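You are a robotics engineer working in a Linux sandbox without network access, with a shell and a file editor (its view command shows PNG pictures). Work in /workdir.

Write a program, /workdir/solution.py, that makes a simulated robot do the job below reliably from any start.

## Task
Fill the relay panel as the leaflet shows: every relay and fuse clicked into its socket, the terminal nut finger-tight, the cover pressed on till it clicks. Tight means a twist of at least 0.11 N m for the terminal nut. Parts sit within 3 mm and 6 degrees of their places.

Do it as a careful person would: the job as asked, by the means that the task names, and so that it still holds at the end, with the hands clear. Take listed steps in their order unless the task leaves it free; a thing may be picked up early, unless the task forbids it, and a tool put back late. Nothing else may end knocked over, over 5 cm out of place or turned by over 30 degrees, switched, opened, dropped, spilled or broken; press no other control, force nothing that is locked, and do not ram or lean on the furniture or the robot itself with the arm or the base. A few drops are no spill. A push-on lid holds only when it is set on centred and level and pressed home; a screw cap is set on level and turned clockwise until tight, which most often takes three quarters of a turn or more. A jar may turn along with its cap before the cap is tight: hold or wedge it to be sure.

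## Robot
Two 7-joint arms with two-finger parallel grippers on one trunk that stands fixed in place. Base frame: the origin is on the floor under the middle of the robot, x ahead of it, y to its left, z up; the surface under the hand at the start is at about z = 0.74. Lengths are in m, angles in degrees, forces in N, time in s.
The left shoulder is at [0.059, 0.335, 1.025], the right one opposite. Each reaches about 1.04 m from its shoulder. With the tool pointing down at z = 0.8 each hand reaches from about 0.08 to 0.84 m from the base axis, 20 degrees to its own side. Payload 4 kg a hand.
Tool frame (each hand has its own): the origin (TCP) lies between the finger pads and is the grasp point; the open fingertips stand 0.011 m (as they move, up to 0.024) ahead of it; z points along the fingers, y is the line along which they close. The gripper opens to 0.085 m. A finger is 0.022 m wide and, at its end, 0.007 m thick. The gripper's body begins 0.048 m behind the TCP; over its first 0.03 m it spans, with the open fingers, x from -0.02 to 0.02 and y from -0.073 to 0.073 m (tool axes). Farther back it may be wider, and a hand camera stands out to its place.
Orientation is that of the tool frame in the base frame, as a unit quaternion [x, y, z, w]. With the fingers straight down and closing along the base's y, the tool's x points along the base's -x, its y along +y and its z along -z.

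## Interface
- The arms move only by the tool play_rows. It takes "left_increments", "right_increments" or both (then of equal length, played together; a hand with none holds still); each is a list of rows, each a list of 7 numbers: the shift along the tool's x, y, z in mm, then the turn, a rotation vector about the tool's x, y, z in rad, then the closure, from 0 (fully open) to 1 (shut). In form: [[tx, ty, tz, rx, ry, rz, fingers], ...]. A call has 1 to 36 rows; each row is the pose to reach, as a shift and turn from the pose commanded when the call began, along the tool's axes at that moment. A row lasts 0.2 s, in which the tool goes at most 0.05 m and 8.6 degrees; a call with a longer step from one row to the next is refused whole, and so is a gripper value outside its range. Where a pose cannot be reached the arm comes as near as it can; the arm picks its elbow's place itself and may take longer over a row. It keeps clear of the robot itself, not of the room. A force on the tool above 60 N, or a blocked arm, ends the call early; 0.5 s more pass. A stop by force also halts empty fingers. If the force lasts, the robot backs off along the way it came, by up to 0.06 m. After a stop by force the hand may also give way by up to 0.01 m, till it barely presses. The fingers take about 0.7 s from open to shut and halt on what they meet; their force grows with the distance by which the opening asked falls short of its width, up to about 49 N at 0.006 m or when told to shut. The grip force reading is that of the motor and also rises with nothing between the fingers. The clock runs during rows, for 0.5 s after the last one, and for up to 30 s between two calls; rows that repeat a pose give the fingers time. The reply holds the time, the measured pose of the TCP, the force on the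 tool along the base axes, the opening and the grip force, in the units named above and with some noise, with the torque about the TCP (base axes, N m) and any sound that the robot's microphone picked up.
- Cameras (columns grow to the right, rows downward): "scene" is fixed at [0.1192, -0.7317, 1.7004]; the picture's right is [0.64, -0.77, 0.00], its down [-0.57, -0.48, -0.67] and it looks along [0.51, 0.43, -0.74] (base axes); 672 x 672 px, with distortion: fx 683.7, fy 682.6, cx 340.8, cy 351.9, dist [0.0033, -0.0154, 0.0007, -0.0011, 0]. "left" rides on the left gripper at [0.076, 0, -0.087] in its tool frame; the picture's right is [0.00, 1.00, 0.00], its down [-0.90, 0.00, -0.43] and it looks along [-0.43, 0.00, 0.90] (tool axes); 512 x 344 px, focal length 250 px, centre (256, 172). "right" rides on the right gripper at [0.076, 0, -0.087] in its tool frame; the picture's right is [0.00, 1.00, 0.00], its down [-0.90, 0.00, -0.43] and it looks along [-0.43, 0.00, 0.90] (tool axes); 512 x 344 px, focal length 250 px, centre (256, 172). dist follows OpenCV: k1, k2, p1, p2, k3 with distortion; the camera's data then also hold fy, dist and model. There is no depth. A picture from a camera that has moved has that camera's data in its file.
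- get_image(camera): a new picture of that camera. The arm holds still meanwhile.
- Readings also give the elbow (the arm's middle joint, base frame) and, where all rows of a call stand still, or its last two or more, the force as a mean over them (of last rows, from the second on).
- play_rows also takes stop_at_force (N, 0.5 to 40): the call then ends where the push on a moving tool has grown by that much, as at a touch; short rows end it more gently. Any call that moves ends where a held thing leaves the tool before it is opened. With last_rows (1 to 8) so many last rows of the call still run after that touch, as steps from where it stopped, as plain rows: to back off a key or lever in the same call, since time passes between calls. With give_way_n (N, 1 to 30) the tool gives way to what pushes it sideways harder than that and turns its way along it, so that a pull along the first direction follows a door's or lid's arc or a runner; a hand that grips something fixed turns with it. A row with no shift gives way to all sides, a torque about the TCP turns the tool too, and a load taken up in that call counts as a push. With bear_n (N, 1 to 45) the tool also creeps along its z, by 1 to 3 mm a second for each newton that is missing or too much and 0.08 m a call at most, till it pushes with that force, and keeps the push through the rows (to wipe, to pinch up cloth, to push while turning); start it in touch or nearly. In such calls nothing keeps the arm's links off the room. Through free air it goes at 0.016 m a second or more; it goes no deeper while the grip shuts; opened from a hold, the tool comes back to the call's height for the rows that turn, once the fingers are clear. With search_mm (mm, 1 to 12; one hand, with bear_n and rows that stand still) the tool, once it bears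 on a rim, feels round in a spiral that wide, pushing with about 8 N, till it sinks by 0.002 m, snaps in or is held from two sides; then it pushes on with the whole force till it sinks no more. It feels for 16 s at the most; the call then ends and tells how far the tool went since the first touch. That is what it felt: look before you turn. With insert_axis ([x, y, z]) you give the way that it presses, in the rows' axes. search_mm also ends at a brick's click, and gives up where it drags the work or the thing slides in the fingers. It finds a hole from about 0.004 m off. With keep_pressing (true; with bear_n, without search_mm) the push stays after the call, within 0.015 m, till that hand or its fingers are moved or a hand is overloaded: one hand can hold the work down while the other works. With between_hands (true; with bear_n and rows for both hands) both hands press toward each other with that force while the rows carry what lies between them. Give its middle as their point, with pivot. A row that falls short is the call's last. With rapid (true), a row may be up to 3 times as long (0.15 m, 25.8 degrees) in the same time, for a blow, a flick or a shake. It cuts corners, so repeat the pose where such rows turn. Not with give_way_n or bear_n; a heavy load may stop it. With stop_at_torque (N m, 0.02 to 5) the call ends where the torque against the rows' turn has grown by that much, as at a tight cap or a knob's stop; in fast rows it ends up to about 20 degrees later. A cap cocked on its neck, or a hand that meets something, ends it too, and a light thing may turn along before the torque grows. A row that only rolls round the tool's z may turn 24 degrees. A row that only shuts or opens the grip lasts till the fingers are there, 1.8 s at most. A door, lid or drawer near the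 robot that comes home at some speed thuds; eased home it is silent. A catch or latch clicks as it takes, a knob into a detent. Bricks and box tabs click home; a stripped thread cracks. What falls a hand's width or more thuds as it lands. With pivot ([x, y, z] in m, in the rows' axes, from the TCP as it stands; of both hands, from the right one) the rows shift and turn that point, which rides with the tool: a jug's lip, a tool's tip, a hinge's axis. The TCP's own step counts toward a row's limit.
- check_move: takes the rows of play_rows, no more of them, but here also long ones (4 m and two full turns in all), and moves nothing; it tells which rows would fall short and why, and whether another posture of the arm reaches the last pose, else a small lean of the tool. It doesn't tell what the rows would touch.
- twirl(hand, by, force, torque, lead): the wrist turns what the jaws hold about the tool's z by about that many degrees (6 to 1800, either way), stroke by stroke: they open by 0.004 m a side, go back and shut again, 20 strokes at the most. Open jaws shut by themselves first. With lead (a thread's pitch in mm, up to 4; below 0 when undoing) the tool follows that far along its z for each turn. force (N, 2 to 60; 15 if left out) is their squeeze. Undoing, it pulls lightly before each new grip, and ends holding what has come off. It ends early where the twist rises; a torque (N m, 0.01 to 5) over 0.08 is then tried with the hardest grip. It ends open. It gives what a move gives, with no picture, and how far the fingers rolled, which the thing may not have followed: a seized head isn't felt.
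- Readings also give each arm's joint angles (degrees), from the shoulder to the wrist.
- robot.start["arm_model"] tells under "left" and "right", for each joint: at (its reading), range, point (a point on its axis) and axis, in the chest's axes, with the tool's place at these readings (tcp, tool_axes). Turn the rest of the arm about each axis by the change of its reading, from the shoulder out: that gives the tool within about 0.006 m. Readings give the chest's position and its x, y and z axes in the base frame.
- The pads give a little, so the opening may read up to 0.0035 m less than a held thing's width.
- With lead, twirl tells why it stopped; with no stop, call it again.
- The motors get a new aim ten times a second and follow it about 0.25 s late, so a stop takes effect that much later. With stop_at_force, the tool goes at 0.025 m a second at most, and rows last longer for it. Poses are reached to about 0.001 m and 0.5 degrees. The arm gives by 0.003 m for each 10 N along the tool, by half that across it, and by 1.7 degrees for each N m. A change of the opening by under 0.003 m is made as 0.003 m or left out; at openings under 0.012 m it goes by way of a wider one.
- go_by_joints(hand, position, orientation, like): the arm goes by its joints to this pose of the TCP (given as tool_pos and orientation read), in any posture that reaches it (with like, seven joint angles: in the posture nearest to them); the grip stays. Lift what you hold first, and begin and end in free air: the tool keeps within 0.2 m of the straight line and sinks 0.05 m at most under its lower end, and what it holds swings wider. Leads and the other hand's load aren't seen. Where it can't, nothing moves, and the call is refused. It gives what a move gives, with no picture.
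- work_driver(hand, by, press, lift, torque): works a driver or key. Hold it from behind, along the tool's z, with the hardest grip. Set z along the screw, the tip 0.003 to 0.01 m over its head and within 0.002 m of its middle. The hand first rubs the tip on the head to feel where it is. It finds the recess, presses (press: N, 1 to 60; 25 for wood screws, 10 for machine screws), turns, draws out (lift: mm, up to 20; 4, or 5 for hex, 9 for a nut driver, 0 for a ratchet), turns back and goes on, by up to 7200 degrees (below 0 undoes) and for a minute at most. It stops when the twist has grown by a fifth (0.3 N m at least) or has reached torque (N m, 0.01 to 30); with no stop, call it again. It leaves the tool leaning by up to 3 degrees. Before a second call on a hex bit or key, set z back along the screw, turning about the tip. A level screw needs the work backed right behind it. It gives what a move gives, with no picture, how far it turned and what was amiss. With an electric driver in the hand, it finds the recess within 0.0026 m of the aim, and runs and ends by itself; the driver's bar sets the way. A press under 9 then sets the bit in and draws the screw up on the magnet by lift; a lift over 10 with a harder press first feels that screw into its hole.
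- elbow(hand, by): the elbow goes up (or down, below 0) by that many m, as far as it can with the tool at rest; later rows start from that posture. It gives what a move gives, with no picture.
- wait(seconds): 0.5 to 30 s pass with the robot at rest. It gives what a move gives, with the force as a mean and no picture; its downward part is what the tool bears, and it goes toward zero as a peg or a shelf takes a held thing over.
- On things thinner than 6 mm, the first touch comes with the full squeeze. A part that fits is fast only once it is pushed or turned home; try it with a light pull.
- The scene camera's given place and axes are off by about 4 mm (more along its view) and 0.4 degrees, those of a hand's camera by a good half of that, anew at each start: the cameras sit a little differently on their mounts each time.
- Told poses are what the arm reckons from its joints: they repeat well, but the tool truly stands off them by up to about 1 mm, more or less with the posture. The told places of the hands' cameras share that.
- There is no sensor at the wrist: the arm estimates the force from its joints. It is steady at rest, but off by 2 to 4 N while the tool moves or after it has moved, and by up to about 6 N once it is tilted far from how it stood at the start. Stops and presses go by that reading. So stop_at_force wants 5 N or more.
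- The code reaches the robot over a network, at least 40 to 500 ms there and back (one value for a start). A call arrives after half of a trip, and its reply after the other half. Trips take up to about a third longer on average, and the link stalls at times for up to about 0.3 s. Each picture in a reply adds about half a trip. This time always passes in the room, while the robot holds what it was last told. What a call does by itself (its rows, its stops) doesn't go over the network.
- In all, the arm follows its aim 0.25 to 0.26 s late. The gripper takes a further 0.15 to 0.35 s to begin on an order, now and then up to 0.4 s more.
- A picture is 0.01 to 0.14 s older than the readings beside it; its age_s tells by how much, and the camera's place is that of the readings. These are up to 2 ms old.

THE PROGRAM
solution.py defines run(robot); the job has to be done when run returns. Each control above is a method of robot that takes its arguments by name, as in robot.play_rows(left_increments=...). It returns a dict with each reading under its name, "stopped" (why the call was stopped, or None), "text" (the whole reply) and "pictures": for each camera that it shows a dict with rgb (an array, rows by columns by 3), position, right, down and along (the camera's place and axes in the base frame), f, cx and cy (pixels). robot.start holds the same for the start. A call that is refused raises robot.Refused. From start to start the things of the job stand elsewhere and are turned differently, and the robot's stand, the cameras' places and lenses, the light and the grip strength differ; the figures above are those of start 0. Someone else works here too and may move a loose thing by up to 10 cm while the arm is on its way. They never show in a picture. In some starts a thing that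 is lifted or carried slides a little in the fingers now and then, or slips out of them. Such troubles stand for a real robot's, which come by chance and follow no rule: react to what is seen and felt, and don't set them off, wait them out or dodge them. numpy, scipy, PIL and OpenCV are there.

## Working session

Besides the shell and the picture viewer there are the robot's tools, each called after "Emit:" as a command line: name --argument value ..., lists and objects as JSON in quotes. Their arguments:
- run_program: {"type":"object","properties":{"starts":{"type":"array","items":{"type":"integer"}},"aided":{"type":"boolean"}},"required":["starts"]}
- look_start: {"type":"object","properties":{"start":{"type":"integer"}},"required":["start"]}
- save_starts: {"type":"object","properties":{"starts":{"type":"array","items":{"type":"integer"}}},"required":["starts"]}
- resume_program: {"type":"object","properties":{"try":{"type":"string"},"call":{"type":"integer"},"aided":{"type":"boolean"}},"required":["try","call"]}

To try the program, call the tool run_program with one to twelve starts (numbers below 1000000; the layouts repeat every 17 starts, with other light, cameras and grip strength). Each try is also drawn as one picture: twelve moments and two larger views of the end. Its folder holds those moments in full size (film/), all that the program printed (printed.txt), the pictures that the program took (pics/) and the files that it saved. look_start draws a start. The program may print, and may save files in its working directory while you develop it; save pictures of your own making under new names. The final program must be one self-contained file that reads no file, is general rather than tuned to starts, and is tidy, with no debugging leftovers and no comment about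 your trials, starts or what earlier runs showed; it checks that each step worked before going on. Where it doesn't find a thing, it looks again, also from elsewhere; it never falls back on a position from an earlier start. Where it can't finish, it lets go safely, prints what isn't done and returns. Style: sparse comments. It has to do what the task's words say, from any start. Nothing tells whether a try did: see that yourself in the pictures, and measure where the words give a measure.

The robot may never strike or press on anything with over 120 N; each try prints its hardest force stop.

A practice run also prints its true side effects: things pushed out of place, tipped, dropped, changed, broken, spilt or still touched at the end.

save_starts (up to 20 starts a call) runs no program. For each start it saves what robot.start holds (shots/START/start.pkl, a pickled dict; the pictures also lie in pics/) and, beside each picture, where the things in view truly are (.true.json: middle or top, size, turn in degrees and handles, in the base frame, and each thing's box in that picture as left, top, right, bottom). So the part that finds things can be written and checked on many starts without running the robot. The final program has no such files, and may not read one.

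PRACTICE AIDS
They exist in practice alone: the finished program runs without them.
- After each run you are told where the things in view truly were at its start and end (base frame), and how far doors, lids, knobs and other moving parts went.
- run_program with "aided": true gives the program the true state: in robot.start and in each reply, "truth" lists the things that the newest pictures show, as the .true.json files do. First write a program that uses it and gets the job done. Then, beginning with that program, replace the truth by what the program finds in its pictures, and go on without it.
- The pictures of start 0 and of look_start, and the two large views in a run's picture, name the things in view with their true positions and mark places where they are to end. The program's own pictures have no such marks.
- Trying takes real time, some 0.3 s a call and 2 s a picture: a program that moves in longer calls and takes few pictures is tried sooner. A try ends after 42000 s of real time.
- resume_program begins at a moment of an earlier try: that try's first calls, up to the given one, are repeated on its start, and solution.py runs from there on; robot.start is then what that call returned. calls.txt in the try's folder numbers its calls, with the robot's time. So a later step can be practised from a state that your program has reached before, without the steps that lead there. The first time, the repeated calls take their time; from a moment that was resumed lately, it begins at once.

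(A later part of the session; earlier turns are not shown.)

```bash
cd /workdir; cat src/f_plan.py src/g_bench.py
```

```text
# ---------------------------------------------------------------- keeping clear

TABLE_TOP = (shift(z=TABLE), [box(3000, 3000, (-500, 0))])
HAND_POINTS = np.vstack([skin(b, 16 * MM) for b in HAND_BOXES])


class Solids:
    """Boxes to keep clear of, from a list of (pose, boxes)."""

    def __init__(self, things):
        boxes = [(T, b) for T, group in things for b in group]
        self.R = np.array([T[:3, :3] for T, _ in boxes])
        self.centre = np.array([apply(T, b.mean(0)) for T, b in boxes])
        self.half = np.array([(b[1] - b[0]) / 2 for _, b in boxes])

    def distances(self, points, which=slice(None)):
        over = np.abs((points - self.centre[which, None]) @ self.R[which]) - self.half[which, None]
        return np.linalg.norm(np.maximum(over, 0), axis=2) + np.minimum(over.max(2), 0)

    def clearance(self, points, most=0.03):
        middle = (points.min(0) + points.max(0)) / 2
        near = self.distances(middle[None])[:, 0] < np.linalg.norm(points - middle, axis=1).max() + most
        return min(most, self.distances(points, near).min()) if near.any() else most

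    def admit(self, T, width, tips=MM, rest=5 * MM, spare=0.0):
        """Whether a hand at this pose stays this far from the boxes, its fingertips taken wider by the spare."""
        pads, links = finger_points(round(width, 3), spare)
        return all(self.clearance(apply(T, points), margin + MM) >= margin
                   for points, margin in ((pads, tips), (links, (tips + rest) / 2), (HAND_POINTS, rest)))


@functools.lru_cache(None)
def finger_points(width, spare):
    boxes = finger_boxes(width)
    pads = [skin(b + np.array([[-1, -1, 0], [1, 1, 0]]) * spare, 4 * MM) for b in boxes[0::4] + boxes[1::4]]
    return np.vstack(pads), np.vstack([skin(b, 9 * MM) for b in boxes[2::4] + boxes[3::4]])


def hand(T, width):
    return T, HAND_BOXES + finger_boxes(width)


def is_clear(solids, arm, poses):
    """Whether a hand and its load pass through these poses; they may come near things only at the ends."""
    groups = [*finger_points(round(arm.width, 3), 0.0), HAND_POINTS]
    groups += [apply(arm.load.T, arm.load.kind.skin)] if arm.load else []
    rooms = (min(solids.clearance(apply(T, points)) for points in groups) for T in [poses[0], poses[-1], *poses[1:-1]])
    first, last = next(rooms), next(rooms)
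    way = np.cumsum([np.dot(gap(A, B), (1, MM)) for A, B in zip(poses, poses[1:])])
    needed = np.minimum(0.02, np.minimum(first + 0.15 * way, last + 0.15 * (way[-1] - way))) - 2 * MM
    return all(room >= max(need, min(first, last, 2 * MM) - MM) for room, need in zip(rooms, needed))


def straight(A, B):
    return [A, *between(A, B, 0.015)]


def joint_path(arm, start, end):
    """The poses of a move by the joints, or None if it sags or strays."""
    count = max(2, math.ceil(np.abs(end - start).max() / 0.05))
    poses = [arm.forward(q)[0] for q in np.linspace(start, end, count + 1)]
    places = np.array([T[:3, 3] for T in poses])
    strays = np.linalg.norm(places - np.linspace(places[0], places[-1], count + 1), axis=1).max() > 0.18
    return None if strays or places[:, 2].min() < places[[0, -1], 2].min() - 0.04 else poses


def raised(T, height):
    rise = max(0.0, height - T[2, 3])
    return shift(-rise * ramp(T[0, 3], 0.55, 0.8) * 0.6, 0, rise) @ T


def sighting(eye, yaw, lean=0.0, toward=0.0):
    """The pose of a hand that points down, but for a lean, with its camera at this place."""
    R = Rotation.from_rotvec(np.cross(heading(toward), UP) * math.radians(lean)).as_matrix() @ axes(-UP, heading(yaw))
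    return pose(R, np.array(eye) - R @ CAMERA_AT)


def survey_poses(arm):
    s = arm.sign
    return [sighting((x, s * y, z), s * yaw, lean, s * toward) for x, y, z, yaw, lean, toward in [
        (0.40, 0.40, 1.08, -170, 0, 0), (0.38, 0.12, 1.08, -170, 0, 0), (0.56, 0.05, 1.05, -150, 25, 0),
        (0.58, 0.36, 1.07, -170, 25, 0), (0.56, 0.42, 1.08, -90, 0, 0), (0.56, 0.22, 1.08, -90, 0, 0),
        (0.56, 0.02, 1.08, -90, 0, 0), (0.52, 0.08, 1.08, 0, 0, 0), (0.54, 0.40, 1.08, 0, 0, 0),
        (0.58, 0.36, 1.08, 90, 0, 0), (0.56, 0.14, 1.0, 90, 0, 0)]]


def viewpoints(arm, hover, point, solids, width, count=2, scale=1.0):
    """Poses near a hover pose from which the hand's camera sees a point from other sides."""
    q, options, chosen = arm.solve(hover), [], [hover]
    for x, y, z in itertools.product((0, -40, -75), (-70, -35, 0, 35, 70), (0, -35)):
        T = hover @ shift(x * scale * MM, y * scale * MM, z * MM)
        T[2, 3] = max(T[2, 3], hover[2, 3] - 0.01)
        eye = apply(T, CAMERA_AT)
        ray = (point - eye) @ T[:3, :3] @ CAMERA_AXES
        if ((np.abs(ray[:2]) < ray[2] * np.array([0.8, 0.52])).all() and solids.admit(T, width, 0.015, 0.012)
                and solids.clearance(np.linspace(point, eye, 20)[2:]) > 0 and arm.solve(T, q) is not None):
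            options.append(T)
    for _ in range(min(count, len(options))):
        chosen.append(max(options, key=lambda T: min(angle(*(apply(A, CAMERA_AT) - point for A in (T, C))) for C in chosen)))
    return chosen[::-1]


# ---------------------------------------------------------------- grips

DOWN = turn("y", 180)
STATION = np.array([0.42, 0.0, TABLE + 0.14])
HOVER = 70 * MM
# how far each finger stands off the part, the spare room around it, and what so tight a fit costs
ROOM = [(8 * MM, 2.5 * MM, 0.0), (5 * MM, 1.5 * MM, 0.5), (3 * MM, 0.5 * MM, 1.3), (2 * MM, 0.0, 2.2)]


@dataclass(eq=False)
class Grip:
    """A tool pose in a part's frame, and what it is for: "seat", "pass" to the other hand, or "move"."""
    F: np.ndarray
    width: float
    purpose: str
    cost: float = 0.0
    opening: float = OPEN
    arm: Arm = None


def jaw_frames(kind):
    """Frames at the part's middle whose y is a line that the jaws can close along, with the width there."""
    size = kind.body[1] - kind.body[0]
    length = kind.height - kind.tips[:, 2].min()
    yaws = (0, 45, 90, 135) if kind is NUT else (0, 90)
    sides = [(shift(*kind.middle) @ turn("z", yaw), size[0 if yaw else 1]) for yaw in yaws]
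    return sides + [(shift(z=kind.height - length / 2) @ turn("x", 90), length)]


def squared(part, width, slack=0.0):
    """A part's pose in the tool frame once jaws at this opening have centred it; None if it cannot be that wide."""
    frames = [A for A, size in jaw_frames(part.kind)
              if -2.5 * MM < width - size < 2 * MM + slack and abs((part.T @ A)[1, 1]) > 0.7]
    if not frames:
        return None
    A = max(frames, key=lambda A: abs((part.T @ A)[1, 1]))
    J = part.T @ A
    R = Rotation.align_vectors([[0, np.sign(J[1, 1]), 0]], [J[:3, 1]])[0].as_matrix()
    return pose(R @ J[:3, :3], J[:3, 3] * (1, 0, 1)) @ inv(shift(*NUT.middle) if part.kind is NUT else A)


def pad_area(kind, F, width):
    """How much of the part's body lies between the pads, in square mm."""
    local = apply(inv(F), kind.filling)
    inside = (np.abs(local[:, 0]) < 11 * MM) & (local[:, 2] < tip(width))
    return inside.mean() * np.prod(kind.body[1] - kind.body[0]) / width / MM ** 2


def top_grips(kind, yaws):
    """Grips from the top by which a part can be seated, the straightest first."""
    hold, reach = {FUSE: (14, 9), RELAY: (18, 8), NUT: (14, 6)}[kind]
    for pitch, yaw in itertools.product((0,) if kind is NUT else (0, 4, -4, 8, -8, 12, -12, 17, -17, 22, -22), yaws):
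        width = 2 * kind.body[1, 0 if yaw % 180 else 1]
        beyond = (reach - 9 * math.sin(math.radians(abs(pitch)))) * MM
        F = shift(z=hold * MM) @ turn("z", yaw) @ turn("y", pitch) @ DOWN @ shift(z=beyond - tip(width))
        yield Grip(F, width, "seat", (pitch / 10) ** 2)


def side_grips(part):
    """All grips from roughly above, with their costs."""
    kind, grips = part.kind, []
    for k, (frame, width) in enumerate(jaw_frames(kind)):
        across = abs(frame[2, 1]) < 0.5
        if not across and kind is NUT:
            continue
        passable = across and kind is not NUT and width > 20 * MM
        slant = 90 - angle((part.T @ frame)[:3, 1], UP)
        for pitch, share in itertools.product(range(-180, 180, 10), (0, 0.5, 1)):
            skew = share * slant
            if abs(skew) > 35 or (share and abs(skew) < 4):
                continue
            A = frame @ turn("y", pitch) @ DOWN
            A = min((A @ turn("x", s * skew) for s in (1, -1)), key=lambda B: abs((part.T @ B)[2, 1]))
            lean = angle((part.T @ A)[:3, 2], -UP)
            if lean > 56:
                continue
            blades = -np.sign(A[2, 0]) if abs(A[2, 0]) > 0.3 else 0
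            passing = passable and abs(pitch) >= 80 and abs(skew) < 9
            for side, depth in itertools.product((-5, 0, 5), (9, 6, 4, 2.5, 1, -0.5, -2, -4)):
                F = A @ shift(side * MM, 0, depth * MM - tip(width))
                area = pad_area(kind, F, width)
                if area < 30:
                    continue
                cost = (lean / 32) ** 2 + 90 / area + (skew / 11) ** 2 + 0.02 * abs(depth - 6) + 1.5 * (not across)
                cost += 0.05 * abs(side - 5 * blades) + ((abs(pitch) - 95) / 70) ** 2 if passing else 0.03 * abs(side)
                for flip in (0, 180):
                    turned = F @ turn("z", flip)
                    grips.append(Grip(turned, width, "pass" if passing else "move", cost + 0.8 * (passing and turned[2, 0] > 0.3)))
    return grips


def seating(arm, F, width, seat, solids):
    """The tool pose that puts a part so held on its seat, or None."""
    options = []
    for flip in (0, 180) if angle(F[:3, 2], -UP) < 28 else ():
        T = seat @ turn("z", flip) @ F
        q = arm.solve(shift(z=0.05) @ T)
        if q is not None and abs(q[6]) < 2.8 and solids.admit(T, width + 4 * MM, 0.5 * MM):
            options.append((abs(q[6]) + 0.5 * abs(q[6] - arm.q[6]), T))
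    return min(options, key=lambda option: option[0])[1] if options else None


def presenting(arm, F):
    """The pose in which a hand with this grip offers the part's top to the other hand."""
    apart = np.clip(angle(F[:3, 2], -UP), 80, 150)
    lean = turn("x", -arm.sign * apart / 2)
    poses = [lean @ downward((0, 0, 0), yaw) for yaw in (90, -90)]
    T = max(poses, key=lambda T: (T @ inv(F))[:3, 2] @ (0, -arm.sign, 1))
    return shift(*STATION) @ T @ shift(z=-20 * MM)


def taking(arm, part, giver, seat, solids):
    """The grip by which an arm takes a part from the giver's hand (pose, opening) and can seat it, or None."""
    closing = (inv(part.T) @ giver[0])[:3, 1]
    yaws = (0, 180) if abs(closing[0]) > abs(closing[1]) else (90, 270)
    if part.kind is FUSE and yaws != (0, 180):
        return None
    other = Solids([hand(*giver)])
    for grip in top_grips(part.kind, yaws):
        grip.opening = grip.width + 16 * MM
        for shallower in (0, 3 * MM, 6 * MM):
            F = grip.F @ shift(z=-shallower)
            T = part.T @ F
            if not (other.admit(T, grip.opening, 1.8 * MM, 3 * MM) and other.admit(T, grip.width, 1.8 * MM, 3 * MM)):
                continue
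            q, grip.F = arm.solve(T), F
            if (q is not None and abs(q[6]) < 2.6 and solids.admit(T, grip.opening)
                    and seating(arm, F, grip.width, seat, solids) is not None):
                return grip
            break
    return None


def reachable(grip, part, arm, solids):
    """Fills in the arm and the widest opening with which it gets to this grip; False if there is none."""
    T = part.T @ grip.F
    if not arm.in_range(T) or not solids.admit(T, grip.width, 1.2 * MM):
        return False
    for stand_off, spare, cost in ROOM:
        opening = grip.width + 2 * stand_off
        if all(solids.admit(T @ shift(z=-back), opening, 1.2 * MM, spare=spare) for back in (0, 0.02, 0.045, HOVER)):
            q = arm.solve(T)
            if q is None or abs(q[6]) > 2.85 or arm.solve(T @ shift(z=-HOVER), q) is None:
                return False
            grip.arm, grip.opening, grip.cost = arm, opening, grip.cost + cost
            return True
    return False


def choose_grip(arms, part, seat, solids, failed=()):
    """The best grip on a loose part on its way to a seat (None: just out of the way), or None."""
    kind, extra = part.kind, {}
    from_top = list(top_grips(kind, {FUSE: (0, 180), RELAY: (0, 90, 180, 270), NUT: range(0, 360, 45)}[kind]))
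    for arm in arms:
        seats = (g.cost for g in from_top if seat is not None and seating(arm, g.F, g.width, seat, solids) is not None)
        extra[arm] = min(next(seats, np.inf), 9)
    options = []
    for arm, other in (arms, arms[::-1]):
        far = np.linalg.norm((part.at - arm.shoulder)[:2]) + 30 * max(0.0, -arm.sign * part.at[1] - 0.2)
        for grip in side_grips(part):
            options.append(replace(grip, purpose="move", arm=arm, cost=grip.cost + far + 4.5))
            if grip.purpose == "pass" and extra[other] < 9:
                options.append(replace(grip, arm=arm, cost=grip.cost + far + extra[other]))
        if extra[arm] < 9 and part.T[2, 2] > 0.6:
            options += [replace(grip, arm=arm, cost=grip.cost + far) for grip in from_top]
    for grip in options:
        T = part.T @ grip.F
        grip.cost += 0.07 * (3 - np.sum(grip.arm.aim[:3, :3] * T[:3, :3]))
        grip.cost += sum(2.0 for A in failed if np.linalg.norm(A[:3, 3] - T[:3, 3]) < 0.02
                         and abs(np.sum(A[:3, 1:3] * T[:3, 1:3], 0)).min() > 0.94)
    best = None
    for grip in sorted(options, key=lambda grip: grip.cost):
        if best and grip.cost >= best.cost:
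            break
        if not reachable(grip, part, grip.arm, solids) or (best and grip.cost >= best.cost):
            continue
        if grip.purpose == "seat" and kind is not NUT and seating(grip.arm, grip.F, grip.width, seat, solids) is None:
            continue
        if grip.purpose == "pass":
            T = presenting(grip.arm, grip.F)
            held = replace(part, T=T @ inv(grip.F))
            if grip.arm.solve(T) is None or not taking(arms[arms[0] is grip.arm], held, (T, grip.width), seat, solids):
                continue
        best = grip
    return best


def resting(arm, spot, solids):
    """The tool pose that lets the hand's load rest at a spot, lying flat (the nut: standing), or None."""
    part = arm.load
    faces = {RELAY: [(1, 0, 0), (-1, 0, 0), (0, 1, 0), (0, -1, 0)], FUSE: [(0, 1, 0), (0, -1, 0)], NUT: [UP], COVER: [UP]}
    up = min(np.array(faces[part.kind]) @ part.T[:3, :3].T, key=lambda v: v[2])
    lean = math.radians(min(angle(up, -UP), 50))
    up = math.sin(lean) * unit(up * (1, 1, 0)) - math.cos(lean) * UP
    points = np.vstack([apply(part.T, part.kind.tips), HAND_POINTS,
                        *(corners(b) for width in (arm.span, arm.span + 0.012) for b in finger_boxes(width))])
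    options = []
    for yaw in range(0, 360, 30):
        T = turn("z", yaw) @ pose(axes(up, (0, 1, 0.1)).T)
        T[:3, 3] = spot - apply(T, part.at) * (1, 1, 0) + (1.5 * MM - apply(T, points)[:, 2].min()) * UP
        q = arm.solve(T)
        if q is not None and arm.solve(shift(z=0.05) @ T, q) is not None and solids.admit(T, arm.span + 0.012, 0.0):
            options.append((np.abs(q - arm.q).max() + 0.5 * abs(q[6]), T))
    return min(options, key=lambda option: option[0])[1] if options else None


def cover_grip(arms, cover, seat, solids):
    """A grip on the cover's handle: straight, to seat it, or else askew, to move it nearer. None if there is none."""
    width = 12 * MM
    for skew, pitch in sorted(itertools.product(range(-30, 31, 6), range(-30, 31, 6)), key=lambda a: 6 * abs(a[0]) + abs(a[1])):
        options = []
        for arm, flip in itertools.product(arms, (0, 180)):
            height = 57 * MM + 0.011 * abs(math.sin(math.radians(pitch))) + 0.026 * abs(math.sin(math.radians(skew)))
            F = shift(z=height) @ turn("z", flip) @ turn("y", pitch) @ turn("x", skew) @ DOWN @ shift(z=-tip(width))
            T = cover.T @ F
            q = arm.solve(T)
            if q is None or abs(q[6]) > 2.85 or arm.solve(T @ shift(z=-0.1), q) is None or not solids.admit(T, 0.04, 0.0):
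                continue
            seats = not skew and seating(arm, F, width, seat, solids) is not None
            cost = 10 * (not seats) + 3 * np.linalg.norm(cover.at - arm.shoulder) + 0.2 * abs(q[6])
            options.append(Grip(F, width, "seat" if seats else "move", cost, 0.04, arm))
        if options:
            return min(options, key=lambda grip: grip.cost)
    return None


# ---------------------------------------------------------------- what is known of the table

STOCK = Counter([(FUSE if row else RELAY, colour) for row, (_, colours) in enumerate(ROWS) for colour in colours.split()]
                + [(NUT, "red")])
LEAST_QUALITY = {"grey": 0.04, "black": 0.17}


def convincing(part):
    return part.quality > LEAST_QUALITY.get(part.colour, 0.25)


class Bench:
    def __init__(self):
        self.panel = self.tray = self.leaflet = self.cover = None
        self.loose, self.seated, self.ruled_out = [], [], []

    def fixtures(self, but=None):
        things = [(self.panel, PANEL_BOXES), (self.tray, TRAY_BOXES)]
        if self.leaflet is not None:
            things.append((self.leaflet @ LEAFLET_FACE, LEAFLET_BOXES))
        things += [(part.T, part.kind.boxes) for part in (*self.seated, self.cover) if part and part is not but]
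        return [(T, boxes) for T, boxes in things if T is not None]

    def things(self, but=None):
        return self.fixtures(but) + [(part.T, part.kind.boxes) for part in self.loose if part is not but]

    def solids(self, but=None, more=()):
        walls = [] if self.panel is None else [(shift(*self.panel[:3, 3]), WALLS)]
        return Solids([TABLE_TOP, *walls, *self.things(but), *more])

    def missing(self):
        return STOCK - Counter((part.kind, part.colour) for part in self.loose + self.seated)

    def find_fixtures(self, views, cameras):
        """Finds the large things in views from all over the table, and blocks them out of these views."""
        self.tray = self.leaflet = self.cover = None
        if self.panel is None:
            found = [search_flat(views, probes, range(-30, 31, 2)) for probes in (PANEL_PROBES, TRAY_PROBES)]
            if found[0][1] < 0.35:
                raise Trouble("the panel is not to be seen")
            shapes, poses = zip(*((shape, T) for shape, (T, score) in zip((PANEL, TRAY), found) if score > 0.35))
            radii = (6, 6, 5, 5, 4, 4, 3, 3, 2, 2, 2, 1.5, 1.5, 1.5)
            self.panel = adjust(views, shapes, poses, (5, 5, 0, 0, 0, 2), radii, cameras)[0]
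        self.block_out(views)
        self.tray = find_flat(views, TRAY, TRAY_PROBES, range(-44, 45, 2), 0.5)
        self.block_out(views)
        self.leaflet = find_flat(views, LEAFLET, LEAFLET_PROBES, range(-44, 45, 2), 0.5)
        self.find_cover(views)
        self.block_out(views)

    def find_cover(self, views):
        T = find_flat(views, COVER.whole, COVER_PROBES, range(0, 180, 4), 0.6)
        self.cover = None if T is None else Part(COVER, "black", T)

    def block_out(self, views, but=None):
        for view, (T, boxes) in itertools.product(views, self.fixtures(but)):
            view.block(T, boxes)

    def has_room(self, part):
        """Whether a part can be where it seems to be."""
        inside = self.solids(part).distances(apply(part.T, part.kind.filling[::7])).min(0) < -MM
        return inside.mean() < 0.25 and part.at[0] > 0.235 and abs(part.at[1] - self.panel[1, 3]) < 0.64

    def discover(self, views):
        """Looks in these views for the parts whose places are not known."""
        found = []
        for colour in sorted({colour for _, colour in self.missing()}):
            known = [part.at for part in self.loose if part.colour == colour]
            known += [at for at, shade in self.ruled_out if shade == colour]
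            for near, merit in spots(views, colour)[:8]:
                seeing = best_views(views, near, 6)
                if len(seeing) > 1 and all(np.linalg.norm((near - at)[:2]) > 12 * MM for at in known):
                    part = max((fit_part(seeing, kind, colour, near) for kind in KINDS[colour]), key=lambda p: p.quality)
                    found.append((part.quality + 0.5 * merit, part))
        for _, part in sorted(found, key=lambda entry: -entry[0]):
            if (part.kind, part.colour) in self.missing() and convincing(part) and self.has_room(part):
                self.loose.append(part)

    def update(self, views, around):
        """Measures the loose parts around a point anew, and forgets those that are no longer there."""
        for part in [part for part in self.loose if np.linalg.norm(part.at - around) < 0.09]:
            seeing = best_views(views, part.at, 6)
            if len(seeing) < 2:
                continue
            new = fit_part(seeing, part.kind, part.colour, part.at)
            part.T, part.quality, part.lead = new.T, new.quality, new.lead
            if not convincing(part):
                self.loose.remove(part)
        self.discover(views)

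    def free_spot(self):
        """A place on the table within easy reach of both hands, with room around it."""
        grid = np.array([(x, y, TABLE) for x in np.arange(0.34, 0.52, 0.015) for y in np.arange(-0.4, 0.4, 0.015)])
        room = Solids(self.things()).distances(grid).min(0)
        return grid[np.argmax(np.minimum(room, 0.08) - 0.08 * np.linalg.norm((grid - STATION)[:, :2], axis=1))]
```

```bash
cd /workdir; cat src/h_job.py src/i_steps.py src/z_dev.py
```

```text
# ---------------------------------------------------------------- moving and looking

class Worker:
    def __init__(self, robot):
        self.rig, self.bench = Rig(robot), Bench()
        self.random = np.random.default_rng(1)

    def solids(self, arm, but=None):
        """All that an arm has to keep clear of, the other hand included."""
        other = self.rig.other(arm)
        load = [(other.T @ other.load.T, other.load.kind.boxes)] if other.load else []
        return self.bench.solids(but, [hand(other.T, other.width), *load])

    def travel(self, arm, T, detour=True):
        """Goes to a pose by the lowest way that is clear."""
        rig, solids = self.rig, self.solids(arm)
        near = np.less(gap(arm.aim, T), (0.2, 25)).all() and arm.solve(T, arm.q) is not None
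        if near and is_clear(solids, arm, straight(arm.aim, T)):
            return rig.move(arm, T)
        goal = arm.solve(T)
        if goal is None:
            raise Trouble(f"a pose is out of the {arm.side} arm's reach")
        for height in (0, 0.87, 0.91, 0.96, 1.02, 1.09):
            start, end = raised(arm.aim, height), raised(T, height)
            q0, q1 = arm.solve(start, arm.q) if height else arm.q, arm.solve(end, goal)
            path = q0 is not None and q1 is not None and joint_path(arm, q0, q1)
            if path and is_clear(solids, arm, straight(arm.aim, start) + path + straight(end, T)):
                self.note(height=height) if height > 0.9 else None  # dev
                rig.move(arm, start)
                try:
                    rig.swing(arm, end, q1)
                except Refusal:
                    continue
                return rig.move(arm, T)
        self.note(detour=np.round(T[:3, 3], 2))  # dev
        if not detour:
            raise Trouble(f"the {arm.side} arm finds no clear way")
        self.travel(arm, downward((0.42, arm.sign * 0.3, 1.0), bearing(T[:3, 0])), False)
        return self.travel(arm, T, False)

    def park(self, arm):
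        place = np.array([0.29, arm.sign * 0.48, 1.02])
        if np.linalg.norm(arm.T[:3, 3] - place) > 0.03:
            q = arm.solve(downward(place, 0))
            q[6] = np.clip(0, arm.q[6] - 1, arm.q[6] + 1)
            self.travel(arm, arm.forward(q)[0])

    def go(self, arm, T):
        self.park(self.rig.other(arm))
        self.travel(arm, T)

    def develop(self, arm, shot):
        picture, hands = shot
        view = View(picture, arm.camera)
        for T, boxes in hands:
            view.block(T, boxes)
        return view

    def look(self, arm, but=None):
        view = self.develop(arm, self.rig.shoot(arm))
        self.bench.block_out([view], but)
        return view

    def look_around(self, arm, hover, point, width, but=None, **spread):
        """Views of a point from several sides; the hand ends at the hover pose."""
        views = []
        self.park(self.rig.other(arm))
        for T in viewpoints(arm, hover, point, self.solids(arm), width, **spread):
            self.travel(arm, T)
            self.rig.grip(arm, width)
            views.append(self.look(arm, but))
        return views

    def survey(self):
        """Looks over the whole table with both hands' cameras, from other places each time."""
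        rig, bench, views = self.rig, self.bench, []
        offset = self.random.uniform(-1, 1, 3) * (0.04, 0.05, 0.02) * (rig.arms[0].camera is not None)
        for arm in rig.arms[::-1]:
            shots = []
            rig.grip(arm, OPEN)
            for T in survey_poses(arm):
                if arm.solve(shift(*offset) @ T) is not None:
                    self.go(arm, shift(*offset) @ T)
                    shots.append(rig.shoot(arm))
            arm.camera = arm.camera or Camera(table_colour([picture for picture, _ in shots]))
            views += [self.develop(arm, shot) for shot in shots]
        bench.find_fixtures(views, [arm.camera for arm in rig.arms])
        bench.loose = []
        bench.discover(views)

    def search_near(self, point):
        """Looks for missing parts around a point."""
        arm = min(self.rig.arms, key=lambda arm: np.linalg.norm(arm.shoulder - point))
        point = np.array([np.clip(point[0], 0.38, 0.72), np.clip(point[1], -0.55, 0.55), TABLE])
        for yaw in (0, -90 * arm.sign):
            missing = self.bench.missing()
            views = self.look_around(arm, downward(point + 0.17 * UP, yaw), point, OPEN, count=3, scale=1.5)
            self.bench.discover(views)
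            if self.bench.missing() != missing:
                return

    def look_at_load(self, arm, holder):
        """A view by an arm's camera, placed in the frame of the tool that holds a load."""
        view = self.look(arm)
        view.told = inv(holder.T) @ view.told
        return view

    def measure_load(self, arm, views, spread):
        part = arm.load
        T, part.quality = fit_load(views, part, spread)
        T = squared(replace(part, T=T), arm.span)
        part.T = part.T if T is None else T


# ---------------------------------------------------------------- the job

class Job(Worker):
    def __init__(self, robot):
        super().__init__(robot)
        self.failed = []
        self.measured = False

    def close_on(self, arm, part, slack=0.0):
        """Shuts the fingers on a part, and takes it as the load if the opening fits it."""
        self.rig.grip(arm, 0)
        load = replace(part, T=inv(arm.T) @ part.T)
        load.T = squared(load, arm.width, slack)
        if load.T is None:
            raise Trouble(f"the fingers did not get the {part.name} (opening {arm.width / MM:.0f} mm)")
        arm.load, arm.span = load, arm.width - slack / 2

    def reach_for(self, arm, T, name):
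        self.rig.move(arm, T @ shift(z=-0.03), 0.02)
        if self.rig.feel(arm, T) > 2.5 * MM:
            raise Trouble(f"the fingers met something on their way to the {name}")

    def plan(self, part, seat):
        return choose_grip(self.rig.arms, part, seat, self.bench.solids(part), self.failed)

    def pick(self, part, grip, seat):
        """Measures a part from near, chooses the grip anew, and lifts it."""
        rig, bench = self.rig, self.bench
        for _ in range(3):
            arm, hover, before = grip.arm, part.T @ grip.F @ shift(z=-HOVER), part.at
            bench.update(self.look_around(arm, hover, part.at, grip.opening), part.at)
            if part not in bench.loose:
                rig.lost_at = before
                raise Trouble(f"the {part.name} is not where it was seen")
            grip = self.plan(part, seat)
            if grip is None:
                raise Trouble(f"there is no room to grip the {part.name}")
            if grip.arm is arm and np.linalg.norm(part.at - before) < 0.015:
                break
        arm, T = grip.arm, part.T @ grip.F
        self.go(arm, T @ shift(z=-HOVER))
        rig.grip(arm, grip.opening)
        try:
            with rig.visiting(arm, grip.opening):
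                self.reach_for(arm, T, part.name)
                self.close_on(arm, part)
                bench.loose.remove(part)
                rig.move(arm, shift(*0.02 * (part.T[:3, 2] if part.T[2, 2] > 0.9 else UP)) @ arm.aim, 0.01)
        except Trouble:
            self.failed.append(T)
            rig.lost_at = part.at
            bench.update(self.look_around(arm, T @ shift(z=-HOVER - 0.03), part.at, grip.opening), part.at)
            raise
        self.measured = grip.purpose == "seat"
        if grip.purpose == "move":
            self.lay_down(arm)

    def lay_down(self, arm):
        rig = self.rig
        T = resting(arm, self.bench.free_spot(), self.bench.solids())
        if T is None:
            raise Trouble(f"there is no place to put the {arm.load.name} down")
        self.go(arm, shift(z=0.05) @ T)
        with rig.visiting(arm):
            rig.move(arm, shift(z=0.015) @ T, 0.02)
            rig.feel(arm, T, 1.5 * MM, 6)
            self.bench.loose.append(replace(arm.load, T=arm.T @ arm.load.T))
            rig.release(arm, 0.012)

    def fetch(self, kind, colour, seat):
        """Picks up such a part, or else does what brings that nearer: looks for it, or makes room."""
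        rig, bench = self.rig, self.bench
        parts = [part for part in bench.loose if (part.kind, part.colour) == (kind, colour)]
        if not parts:
            near, rig.lost_at = rig.lost_at, None
            return self.survey() if near is None else self.search_near(near)
        plans = [(grip, part) for part in parts if (grip := self.plan(part, seat))]
        if plans:
            grip, part = min(plans, key=lambda plan: plan[0].cost - 2 * plan[1].quality)
            return self.pick(part, grip, seat)
        for part, other in sorted(itertools.product(parts, bench.loose), key=lambda pair: np.linalg.norm(pair[0].at - pair[1].at)):
            if other is not part and np.linalg.norm(other.at - part.at) < 0.06 and (grip := self.plan(other, None)):
                return self.pick(other, grip, None)
        raise Trouble(f"the {parts[0].name} cannot be gripped")

    def hand_over(self, giver, seat):
        """The other hand takes the part by its top."""
        rig, taker = self.rig, self.rig.other(giver)

        def choose():
            part = replace(giver.load, T=giver.T @ giver.load.T)
            grip = taking(taker, part, (giver.T, giver.span), seat, self.bench.solids())
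            if grip is None:
                raise Trouble(f"the {part.name} cannot be handed over as it is held")
            return part, grip, part.T @ grip.F

        self.go(giver, presenting(giver, inv(giver.load.T)))
        views = [self.look_at_load(giver, giver)]
        part, grip, T = choose()
        self.travel(taker, T @ shift(-0.045, 0, -0.07))
        rig.grip(taker, grip.opening)
        views.append(self.look_at_load(taker, giver))
        self.travel(taker, T @ shift(0.02, 0, -0.055))
        views.append(self.look_at_load(taker, giver))
        self.measure_load(giver, views, (1, 1, 2.5))
        part, grip, T = choose()
        self.travel(taker, T @ shift(z=-0.045))
        with rig.visiting(taker, grip.opening):
            self.reach_for(taker, T, part.name)
            self.close_on(taker, part, 4 * MM)
            try:
                rig.release(giver, 0.018)
            finally:
                rig.move(giver, giver.aim @ shift(z=-0.06), 0.02)
            taker.span = taker.width
            self.measure_load(taker, [self.look_at_load(arm, taker) for arm in (giver, taker)], (1, 2, 1.5))
        self.measured = True

    def examine(self, arm):
        """Shows a part that is held by its top to the other hand's camera."""
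        other = self.rig.other(arm)
        T = shift(*STATION) @ turn("x", -arm.sign * 45) @ downward((0, 0, 0), 0) @ shift(z=-20 * MM)
        self.go(arm, T)
        eye = shift(*apply(T, arm.load.at)) @ turn("x", arm.sign * 45) @ downward((0, 0, 0), -90 * arm.sign)
        self.travel(other, eye @ shift(z=-0.085))
        self.rig.grip(other, 0.05)
        self.measure_load(arm, [self.look_at_load(each, arm) for each in (other, arm)], (3, 3, 6))
        self.measured = True

    def line_up(self, arm, place):
        """Hovers with the load over its place on the panel; gives the tool pose at which it sits there."""
        bench, part = self.bench, arm.load
        T = seating(arm, inv(part.T), arm.span, bench.panel @ place, bench.solids())
        self.go(arm, shift(z=0.065 if part.kind is COVER else 0.05) @ T)
        view = self.look_at_load(arm, arm)
        pixels = [view.project(apply(A, corners(part.kind.body)))[0] for A in (part.T, fit_load([view], part, (1, 1, 2), False)[0])]
        moved = np.linalg.norm(pixels[1] - pixels[0], axis=1).mean()
        self.note(moved=moved)  # dev
        if moved > 4.5 and not self.doubted and part.kind is not COVER:
            self.measured, self.doubted = False, True
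            raise Trouble(f"the {part.name} has slid in the fingers")
        self.doubted = False
        view.block(part.T, [grown(b, 2 * MM) for b in part.kind.boxes])
        view.told = arm.T @ view.told
        panel, = adjust([view], [PANEL], [bench.panel], (1.5, 1.5, 0, 0, 0, 0.2), (4, 3, 2, 2, 1.5, 1.5))
        return panel @ inv(bench.panel) @ T

    def insert(self, arm, place):
        """Presses a relay or fuse into its socket till it clicks."""
        rig, part = self.rig, arm.load
        T = self.line_up(arm, place)
        self.measured, rig.sounds = False, ""
        with rig.visiting(arm):
            rig.move(arm, shift(z=0.025) @ T, 0.02)
            rig.move(arm, shift(z=0.015) @ T, 5 * MM)
            if rig.feel(arm, T, MM, 6) > 0.0145:
                raise Trouble(f"the {part.name} met something over its socket")
            rig.press(arm, 45, search_mm=4)
            if not rig.clicked() and arm.T[2, 3] - T[2, 3] < 7 * MM:
                rig.press(arm, 45)
            if not rig.clicked():
                raise Trouble(f"the {part.name} did not click into its socket")
            self.bench.seated.append(replace(part, T=self.bench.panel @ place))
            rig.release(arm, 7 * MM if part.kind is FUSE else 4 * MM)
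            rig.move(arm, shift(z=0.03) @ arm.aim, 0.015)

    def screw_on(self, arm, place):
        """Sets the nut on its stud and turns it tight, in short strokes since fuses stand next to it."""
        rig, part = self.rig, arm.load
        T = self.line_up(arm, place)
        self.measured = False
        with rig.visiting(arm):
            rig.move(arm, shift(z=0.025) @ T, 0.02)
            rig.move(arm, shift(z=0.014) @ T, 5 * MM)
            height = rig.feel(arm, T, MM, 6)
            if not 4 * MM < height < 12 * MM:
                raise Trouble("the nut did not meet its stud")
            start, arm.load = arm.aim.copy(), None
            loose, tight = closure_for(arm.span + 5 * MM), closure_for(arm.span - 2 * MM)
            for stroke in range(70):
                A = start @ shift(z=min(stroke * LEAD / 8, height))
                if stroke:
                    rig.play(arm, [arm.aim, A @ turn("z", 22.5), A, A], [loose, loose, loose, tight])
                stopped = rig.play(arm, [A @ turn("z", a) for a in (7.5, 15, 22.5, 30, 37.5, 45)], stop_at_torque=0.2)
                self.note(stroke=stroke, w=arm.width, z=arm.T[2, 3] - T[2, 3], r=REC.log[-1][2][arm.side + "_wrist_torque"], f=REC.log[-1][2][arm.side + "_grasp_force"], F=arm.force, q=np.degrees(arm.q).round())  # dev
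                if stroke % 8 == 0: self.look(arm); log([t for t in REC.last or [] if "nut" in t["name"]])  # dev
                if stopped and stroke > 30:
                    break
            rig.release(arm, 5 * MM)
            self.bench.seated.append(replace(part, T=self.bench.panel @ place))
            rig.move(arm, shift(z=0.03) @ arm.aim, 0.015)

    def fetch_cover(self, seat):
        """Takes the cover by its handle; from too far away it is first drawn nearer."""
        rig, bench = self.rig, self.bench
        if bench.cover is None:
            return self.survey()
        for looked in (False, True):
            cover = bench.cover
            grip = cover_grip(rig.arms, cover, seat, bench.solids())
            if grip is None:
                bench.cover = None
                raise Trouble("the cover's handle is out of reach")
            arm, T = grip.arm, cover.T @ grip.F
            if not looked:
                views = self.look_around(arm, T @ shift(z=-0.1), cover.at, grip.opening, cover)
                bench.cover = fit_part(views, COVER, "black", cover.at)
                if not convincing(bench.cover):
                    bench.find_cover(views)
                    raise Trouble("the cover is not where it was seen")
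        self.go(arm, T @ shift(z=-0.05))
        rig.grip(arm, grip.opening)
        with rig.visiting(arm, grip.opening):
            self.reach_for(arm, T, "cover")
            if grip.purpose == "seat":
                self.close_on(arm, cover)
                bench.cover, self.measured = None, True
            else:
                pull = shift(*0.08 * unit((STATION - cover.at) * (1, 0.2, 0)))
                rig.grip(arm, 0.02)
                rig.feel(arm, pull @ T, 5 * MM, 12)
                cover.T = arm.T @ inv(grip.F)
            rig.move(arm, shift(z=0.04) @ arm.aim, 0.01)

    def press_on(self, arm, place):
        """Sets the cover on the panel and presses it home."""
        rig, part = self.rig, arm.load
        T = self.line_up(arm, place)
        rig.sounds = ""
        with rig.visiting(arm):
            rig.move(arm, shift(z=0.03) @ T, 0.01)
            if rig.feel(arm, T, 1.5 * MM, 6) > 0.012:
                raise Trouble("the cover met something over the panel")
            rig.press(arm, 45, search_mm=4)
            if not rig.clicked():
                raise Trouble("the cover did not click on")
            self.bench.seated.append(replace(part, T=self.bench.panel @ place))
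            rig.release(arm, 0.03)

    def fit(self, kind, colour, place, attempts):
        """Takes such a part step by step to its place on the panel; tells whether it got there."""
        rig, bench, count, setbacks = self.rig, self.bench, len(self.bench.seated), 0
        seat = bench.panel @ place
        for _ in range(attempts):
            arm = rig.holder()
            try:
                if arm is None:
                    setbacks = 0
                    self.fetch_cover(seat) if kind is COVER else self.fetch(kind, colour, seat)
                elif setbacks > 2 or (arm.load.kind, arm.load.colour) != (kind, colour):
                    self.lay_down(arm)
                elif seating(arm, inv(arm.load.T), arm.span, seat, bench.solids()) is not None:
                    if not self.measured:
                        self.examine(arm)
                    else:
                        {NUT: self.screw_on, COVER: self.press_on}.get(kind, self.insert)(arm, place)
                elif kind is NUT or angle(arm.load.T[:3, 2], -UP) < 60:
                    self.lay_down(arm)
                else:
                    self.hand_over(arm, seat)
            except Trouble as trouble:
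                print(f"{trouble}; trying again")
                setbacks += 1
            if len(bench.seated) > count:
                return True
        return False

    def work(self):
        self.doubted = False
        self.survey()
        for row, (x, colours) in enumerate(ROWS):
            for y, colour in zip(COLUMNS, colours.split()):
                place = shift(x * MM, y * MM, SOCKET_TOP * MM) @ turn("z", 90)
                if not self.fit(FUSE if row else RELAY, colour, place, 12):
                    print("not done", row, colour)
                    if self.rig.holder():
                        self.lay_down(self.rig.holder())
        if self.fit(NUT, "red", shift(*np.multiply(STUD, MM), 44 * MM) @ turn("z", 112.5), 12):
            self.fit(COVER, "black", shift(z=22 * MM) @ turn("z", 90), 12)
        for arm in self.rig.arms:
            self.park(arm)


def run(robot):
    Job(robot).work()


# ======== development tracing
import pickle, time, traceback, builtins
LIMIT = None
class Stop(BaseException): pass
class Recorder:
    def __init__(s, robot):
        s.r, s.start, s.Refused, s.log, s.truth, s.clock = robot, robot.start, robot.Refused, [], {}, 0.0
        s.last = None
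    def __getattr__(s, name):
        def call(**kw):
            try: r = getattr(s.r, name)(**kw)
            except s.Refused as x:
                s.log.append((name, kw, str(x))); log('REFUSED', name, str(x)[:150]); raise
            k = dict(r); k['pictures'] = {c: {a: b for a, b in p.items() if a != 'rgb'} for c, p in (r.get('pictures') or {}).items()}
            s.log.append((name, kw, k)); s.clock = r.get('clock', s.clock)
            if name == 'get_image': s.last = r.get('truth')
            heard = [l for l in r['text'].splitlines() if l.startswith('heard')]
            why = (r.get('stopped') or '')
            if (why and 'as much as was asked' not in why and 'it sank' not in why) or heard: log('  .', name, '' if 'it sank' in why else why[:110], *heard)
            return r
        return call
REC = None; LOG = None; DEPTH = [0]
def log(*a):
    LOG.write(f'{len(REC.log):4d} {REC.clock:6.1f} ' + ' ' * DEPTH[0] + ' '.join(str(x) for x in a) + '\n'); LOG.flush()
def print(*a): log('!!', *a)
def versus(part, T=None):
    T = part.T if T is None else T
    c = apply(T, [0, 0, {RELAY: .007, FUSE: .0055, NUT: .0095, COVER: .0385}[part.kind]])
    ts = [t for t in REC.last or [] if part.kind.name in t['name'] and (part.kind in (NUT, COVER) or part.colour in t['name'])]
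    out = f'{part.name} at {np.round(c, 3)} q{part.quality:.2f} l{part.lead:.2f} tilt{angle(T[:3, 2], UP):.0f}'
    if ts:
        t = min(ts, key=lambda t: np.linalg.norm(c - t['centre'])); out += f" err {np.round((c - t['centre']) * 1e3, 1)} t{t.get('tilt')}"
    return out
def traced(cls, name, before=None, after=None):
    f = getattr(cls, name)
    def g(self, *a, **k):
        if before: log(name, before(self, *a, **k))
        DEPTH[0] += 1
        try: r = f(self, *a, **k)
        finally: DEPTH[0] -= 1
        if after and (text := after(self, r, *a, **k)): log(name, '->', text)
        return r
    setattr(cls, name, g)
def gtext(g, part): return g and f'{g.arm.side} {g.purpose} c{g.cost:.1f} w{g.width * 1e3:.0f} o{g.opening * 1e3:.0f} lean{angle((part.T @ g.F)[:3, 2], -UP):.0f}'
CASES = []
def fields(p): return p.kind.name, p.colour, p.T.copy()
def trace():
    shoot, develop, measure, update = Rig.shoot, Worker.develop, Worker.measure_load, Bench.update
    def shoot2(s, arm):
        r = shoot(s, arm); r[0]['index'] = len(REC.log); return r
    def develop2(s, arm, shot):
        v = develop(s, arm, shot); v.index = shot[0]['index']; return v
    def measure2(s, arm, views, *a, **k):
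        c = dict(tag='load', spread=a[0], views=[v.index for v in views], side=arm.side, before=fields(arm.load), span=arm.span); CASES.append(c)
        r = measure(s, arm, views, *a, **k); c['after'] = fields(arm.load); return r
    def update2(s, views, around):
        c = dict(tag='update', views=[v.index for v in views], around=around, before=[fields(p) for p in s.loose], fixtures=s.fixtures()); CASES.append(c)
        r = update(s, views, around); c['after'] = [fields(p) for p in s.loose]; return r
    Rig.shoot, Worker.develop, Worker.measure_load, Bench.update = shoot2, develop2, measure2, update2
    Worker.note = lambda s, **k: log('note', *(f'{a}={np.round(b, 4)}' for a, b in k.items()))
    traced(Worker, 'survey', lambda s: '', lambda s, r: f'missing {[(k.name, c) for k, c in s.bench.missing().elements()]}')
    traced(Worker, 'search_near', lambda s, p: np.round(p, 3), lambda s, r, p: f'missing {[(k.name, c) for k, c in s.bench.missing().elements()]}')
    traced(Worker, 'measure_load', None, lambda s, r, arm, *a, **k: versus(arm.load, arm.T @ arm.load.T) + f' in hand {np.round(arm.load.at * 1e3, 1)} {angle(arm.load.T[:3, 2], -UP):.1f}')
    traced(Job, 'plan', None, lambda s, g, part, seat: f'{versus(part)} {gtext(g, part)}')
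    traced(Job, 'pick', lambda s, p, g, seat: p.name)
    traced(Job, 'close_on', None, lambda s, r, arm, *a: f'{arm.width * 1e3:.1f} F{arm.force}')
    for n in ('hand_over', 'lay_down', 'examine', 'insert', 'screw_on', 'press_on'): traced(Job, n, lambda s, arm, *a: arm.side)
    def lined(s, T, arm, place):
        CASES.append(dict(tag='hover', views=[max(i + 1 for i, e in enumerate(REC.log) if e[0] == 'get_image')], side=arm.side, before=fields(arm.load), span=arm.span, fixtures=s.bench.fixtures(), place=place))
        s.T_seat = T; return f'correction {np.round((T[:3, 3] - arm.aim[:3, 3] + [0, 0, .05]) * 1e3, 1)}'
    traced(Job, 'line_up', None, lined)
    traced(Rig, 'feel', None, lambda s, r, arm, T, *a: r > .0012 and f'short {r * 1e3:.1f} {np.round((arm.T[:3, 3] - T[:3, 3]) * 1e3, 1)}')
    traced(Rig, 'press', None, lambda s, r, arm, *a, **k: f'off {np.round((arm.T[:3, 3] - JOB.T_seat[:3, 3]) * 1e3, 1)} F{arm.force}')
    traced(Job, 'fetch_cover', lambda s, seat: s.bench.cover and versus(s.bench.cover), lambda s, r, seat: s.bench.cover and versus(s.bench.cover))
    def fit0(s, kind, colour, *a):
        if LIMIT is not None and len(s.bench.seated) >= LIMIT: raise Stop()
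        return f'==== {colour} {kind.name}'
    traced(Job, 'fit', fit0)
JOB = None
def run(robot, path='log.txt'):
    global REC, LOG, JOB
    REC, LOG, t0 = Recorder(robot), open(path, 'w'), time.time()
    trace(); JOB = Job(REC)
    try: JOB.work()
    except Stop: pass
    except Exception: log(traceback.format_exc()); builtins.print(traceback.format_exc()[-400:])
    finally:
        if path == 'log.txt': pickle.dump((robot.start, REC.log), open('record.pkl', 'wb'))
        pickle.dump(dict(cases=CASES, cams={a.side: a.camera and vars(a.camera) for a in JOB.rig.arms}, panel=JOB.bench.panel), open(path.replace('log.txt', 'cases.pkl'), 'wb'))
    builtins.print(f'seated {len(JOB.bench.seated)} clock {REC.clock:.0f} real {time.time() - t0:.0f} cpu {time.process_time():.0f}')
```

```bash
cd /workdir; cat dev.py replay.py t.py vw.py; ls runs; ls runs/* | head -40
```

```text
import glob, pickle, time, sys
from vw import sheet, crop, load
exec(''.join(open(f).read() for f in sorted(glob.glob('/workdir/src/[a-y]_*.py'))))
np.set_printoptions(suppress=True,linewidth=200,precision=3); cv2.setNumThreads(1)
def mkviews(S,grey=None):
    if grey is None: grey={c:Camera(table_colour([p for p in S if p['cam']==c])) for c in SIDES}
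    V=[]
    for p in S:
        v=View(p,grey[p['cam']]); v.raw=p['rgb']; v.cam=p['cam']
        for side in SIDES:
            v.block(p['T'][side],[grown(b,MM) for b in finger_boxes(p['width'][side])]+(HAND_BOXES[:1] if side==p['cam'] else HAND_BOXES))
        V.append(v)
    return V
def truths(S):
    out={}
    for p in S:
        for t in p['truth'] or []:
            out[(t['name'],*np.round(t['centre'][:2],2))]=t
    o=[]
    for t in out.values():
        if not any(u['name']==t['name'] and np.linalg.norm(np.subtract(u['centre'],t['centre']))<.006 for u in o): o.append(t)
    return o
def drawshape(v,shape,T,r=None,s=None,col=(0,255,255),im=None):
    P=apply(T,shape.points); eye=apply(inv(T),v.eye)[None]
    vis=((eye@shape.one.T>(shape.one*shape.points).sum(1))|(eye@shape.two.T>(shape.two*shape.points).sum(1)))[0]
    vis[shape.wire]=~hidden(shape.points[shape.wire],eye,shape.core)[0]
    c,d=v.project(apply(T,shape.middle))
    if r is None: c,r,s=np.array([256,172.]),np.array([256,172]),s or 1
    else: r=r*v.f/d; s=s/(2*r)
    if im is None: im=crop(v.raw,c,r,s*1.0001)
    for p,a,l in zip(P[vis],shape.along[vis]@T[:3,:3].T,shape.length[vis]):
        U,d=v.project(np.array([p-a*l*.25,p+a*l*.25]))
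        if d.min()<.02: continue
        U=np.clip((U-c+r)*s*16,-1e6,1e6).astype(int)
        cv2.line(im,tuple(U[0]),tuple(U[1]),col,1,cv2.LINE_AA,4)
    return im
def tname(t): return ('red',NUT) if 'nut' in t['name'] else (t['name'].split()[0],RELAY if 'relay' in t['name'] else FUSE)
def tparts(S): return [t for t in truths(S) if not any(k in t['name'] for k in('cover','leaf','holder'))]
def tcentre(p): return apply(p.T,[0,0,{RELAY:.007,FUSE:.0055,NUT:.0095,COVER:.0385}[p.kind]])

KIND={k.name:k for k in (RELAY,FUSE,NUT,COVER)}
def mkpart(f): return Part(KIND[f[0]],f[1],f[2].copy())
class Run:
    def __init__(s,name):
        s.d='/workdir/runs/'+name; s.start,s.L=load(s.d+'/record.pkl'); c=load(s.d+'/cases.pkl'); s.cases=c['cases']; s.panel=c['panel']
        s.cams={k:Camera(**v) for k,v in c['cams'].items()}
    def state(s,i):
        r=next(e[2] for e in s.L[i-1::-1] if e[0]!='get_image' and not isinstance(e[2],str))
        return {h:(pose(Rotation.from_quat(r[h+'_orientation']).as_matrix(),r[h+'_tool_pos']),r[h+'_gripper_width']) for h in SIDES}
    def rgb(s,i):
        P=sorted(glob.glob(s.d+'/pics/*.png'),key=lambda f:int(f.split('/')[-1].split('_')[0]))[3:]
        return cv2.imread(P[sum(e[0]=='get_image' for e in s.L[:i])-1])[...,::-1].copy()
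    def view(s,i,holder=None,fixtures=(),grow=MM):
        _,kw,r=s.L[i-1]; c=kw['camera']; p=dict(r['pictures'][c],rgb=s.rgb(i)); v=View(p,s.cams[c]); v.raw=p['rgb']; v.truth=r.get('truth'); v.cam=c; v.hands=st=s.state(i)
        for h in SIDES: v.block(st[h][0],[grown(b,grow) for b in finger_boxes(st[h][1])]+HAND_BOXES[:1 if h==c else None])
        for T,b in fixtures: v.block(T,b)
        if holder: v.told=inv(st[holder][0])@v.told
        return v
def truth_of(views,part,T):
    c=tcentre(replace(part,T=T))
    ts=[t for v in views for t in v.truth or [] if part.kind.name in t['name'] and (part.kind in (NUT,COVER) or part.colour in t['name'])]
    t=min(ts[::-1],key=lambda t:np.linalg.norm(c-t['centre'])) if ts else None
    return t
"""python replay.py RUN [new]: plays a recorded try to its own program (or the present sources)"""
import sys, pickle, glob, cv2, numpy as np
d=sys.argv[1].rstrip('/'); start,L=pickle.load(open(d+'/record.pkl','rb'))
src=open(d+'/solution.py').read().split('# ======== development tracing')[0]
if 'new' in sys.argv: src=''.join(open(f).read() for f in sorted(glob.glob('src/[a-y]_*.py')))
exec(src+open('src/z_dev.py').read())
PICS=sorted(glob.glob(d+'/pics/*.png'),key=lambda f:int(f.split('/')[-1].split('_')[0]))[3:]
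class Fake:
    class Refused(Exception): pass
    def __init__(s): s.start,s.k=start,0
    def __getattr__(s,name):
        def call(**kw):
            if s.k>=len(L) or L[s.k][0]!=name: builtins.print('replay ends at',s.k,name); raise Stop()
            r=L[s.k][2]; s.k+=1
            if isinstance(r,str): raise s.Refused(r)
            n=sum(not isinstance(e[2],str) for e in L[:s.k]); r=dict(r)
            r['pictures']={c:dict(p,rgb=cv2.imread(PICS[sum(e[0]=='get_image' for e in L[:s.k])-1])[...,::-1].copy()) for c,p in r['pictures'].items()}
            return r
        return call
if __name__=='__main__': run(Fake(),d+('/new_log.txt' if 'new' in sys.argv else '/./log.txt'))
from dev import *
for name in ('008_start0','008_start1','008_start2'):
    R=Run(name)
    for c in [c for c in R.cases if c['tag']!='update']:
        p=mkpart(c['before']); V=[R.view(i,c['side']) for i in c['views']]; H=V[-1].hands[c['side']][0]
        if c['tag']=='load' and len(V)==1: first=p; continue
        if len(V)==3: p=first
        t0=time.time(); T,q=fit_load(V,p,(1,1,2.5) if len(V)!=2 else (1,2,1.5),c['tag']=='load'); t=truth_of(V,p,H@T)
        f=lambda T:'%s %5.1f'%((tcentre(replace(p,T=H@T))-t['centre']).round(4)*1e3,angle((H@T)[:3,2],UP)-t['tilt'])
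        print(name[-1],c['tag'],c['views'],p.name,'|',f(p.T),'->',f(T),'q%.2f'%q,'turn%.0f'%gap(p.T,T)[1],'%.1fs'%(time.time()-t0))
import pickle, sys, numpy as np, cv2
def load(p): return pickle.load(open(p,'rb'))
def sheet(ims, out, cols=2, labels=None):
    h=max(i.shape[0] for i in ims); w=max(i.shape[1] for i in ims)
    rows=(len(ims)+cols-1)//cols
    W=np.zeros((rows*h,cols*w,3),np.uint8)
    for k,i in enumerate(ims):
        i=np.ascontiguousarray(i).copy()
        if labels is not None: cv2.putText(i,str(labels[k]),(3,14),0,0.5,(255,255,0),1,cv2.LINE_AA)
        W[(k//cols)*h:(k//cols)*h+i.shape[0],(k%cols)*w:(k%cols)*w+i.shape[1]]=i
    cv2.imwrite(out,W[...,::-1])
def crop(im,c,r,s):
    if np.isscalar(r): r=(r,r)
    M=np.array([[s,0,-(c[0]-r[0])*s],[0,s,-(c[1]-r[1])*s]],float)
    return cv2.warpAffine(np.ascontiguousarray(im),M,(int(2*r[0]*s),int(2*r[1]*s)),flags=cv2.INTER_CUBIC)
def proj(p,X):
    d=np.asarray(X)-p['position']; z=d@p['along']
    return np.stack([p['cx']+p['f']*(d@p['right'])/z,p['cy']+p['f']*(d@p['down'])/z],-1)
def rect(p,x0,x1,y0,y1,z,res):
    xs=np.arange(x1,x0,-res); ys=np.arange(y1,y0,-res)
    X,Y=np.meshgrid(xs,ys,indexing='ij')
    uv=proj(p,np.stack([X,Y,np.full_like(X,z)],-1)).astype(np.float32)
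    return cv2.remap(np.ascontiguousarray(p['rgb']),uv[...,0],uv[...,1],cv2.INTER_CUBIC)
def ray(p,u,v):
    d=p['along']+p['right']*(u-p['cx'])/p['f']+p['down']*(v-p['cy'])/p['f']; return d/np.linalg.norm(d)
def tri(obs):
    A=np.zeros((3,3));b=np.zeros(3)
    for p,u,v in obs:
        d=ray(p,u,v);M=np.eye(3)-np.outer(d,d);A+=M;b+=M@p['position']
    X=np.linalg.solve(A,b)
    return X,[np.round(proj(p,X)-(u,v),1) for p,u,v in obs]
002_start0
003_start0
004_start0
005_start0
006_start0
006_start1
006_start2
006_start3
006_start4
006_start5
006_start6
006_start7
006_start8
007_start10
007_start11
007_start12
007_start13
007_start14
007_start15
007_start16
007_start9
008_start0
008_start1
008_start2
runs/002_start0:
calls.txt
film
film.png
pics
printed.txt
solution.py

runs/003_start0:
calls.txt
film
film.png
pics
printed.txt
shots.pkl
solution.py

runs/004_start0:
calls.txt
film
film.png
pics
printed.txt
shots.pkl
solution.py

runs/005_start0:
calls.txt
film
film.png
pics
printed.txt
shots.pkl
solution.py

runs/006_start0:
calls.txt
film
film.png
pics
```

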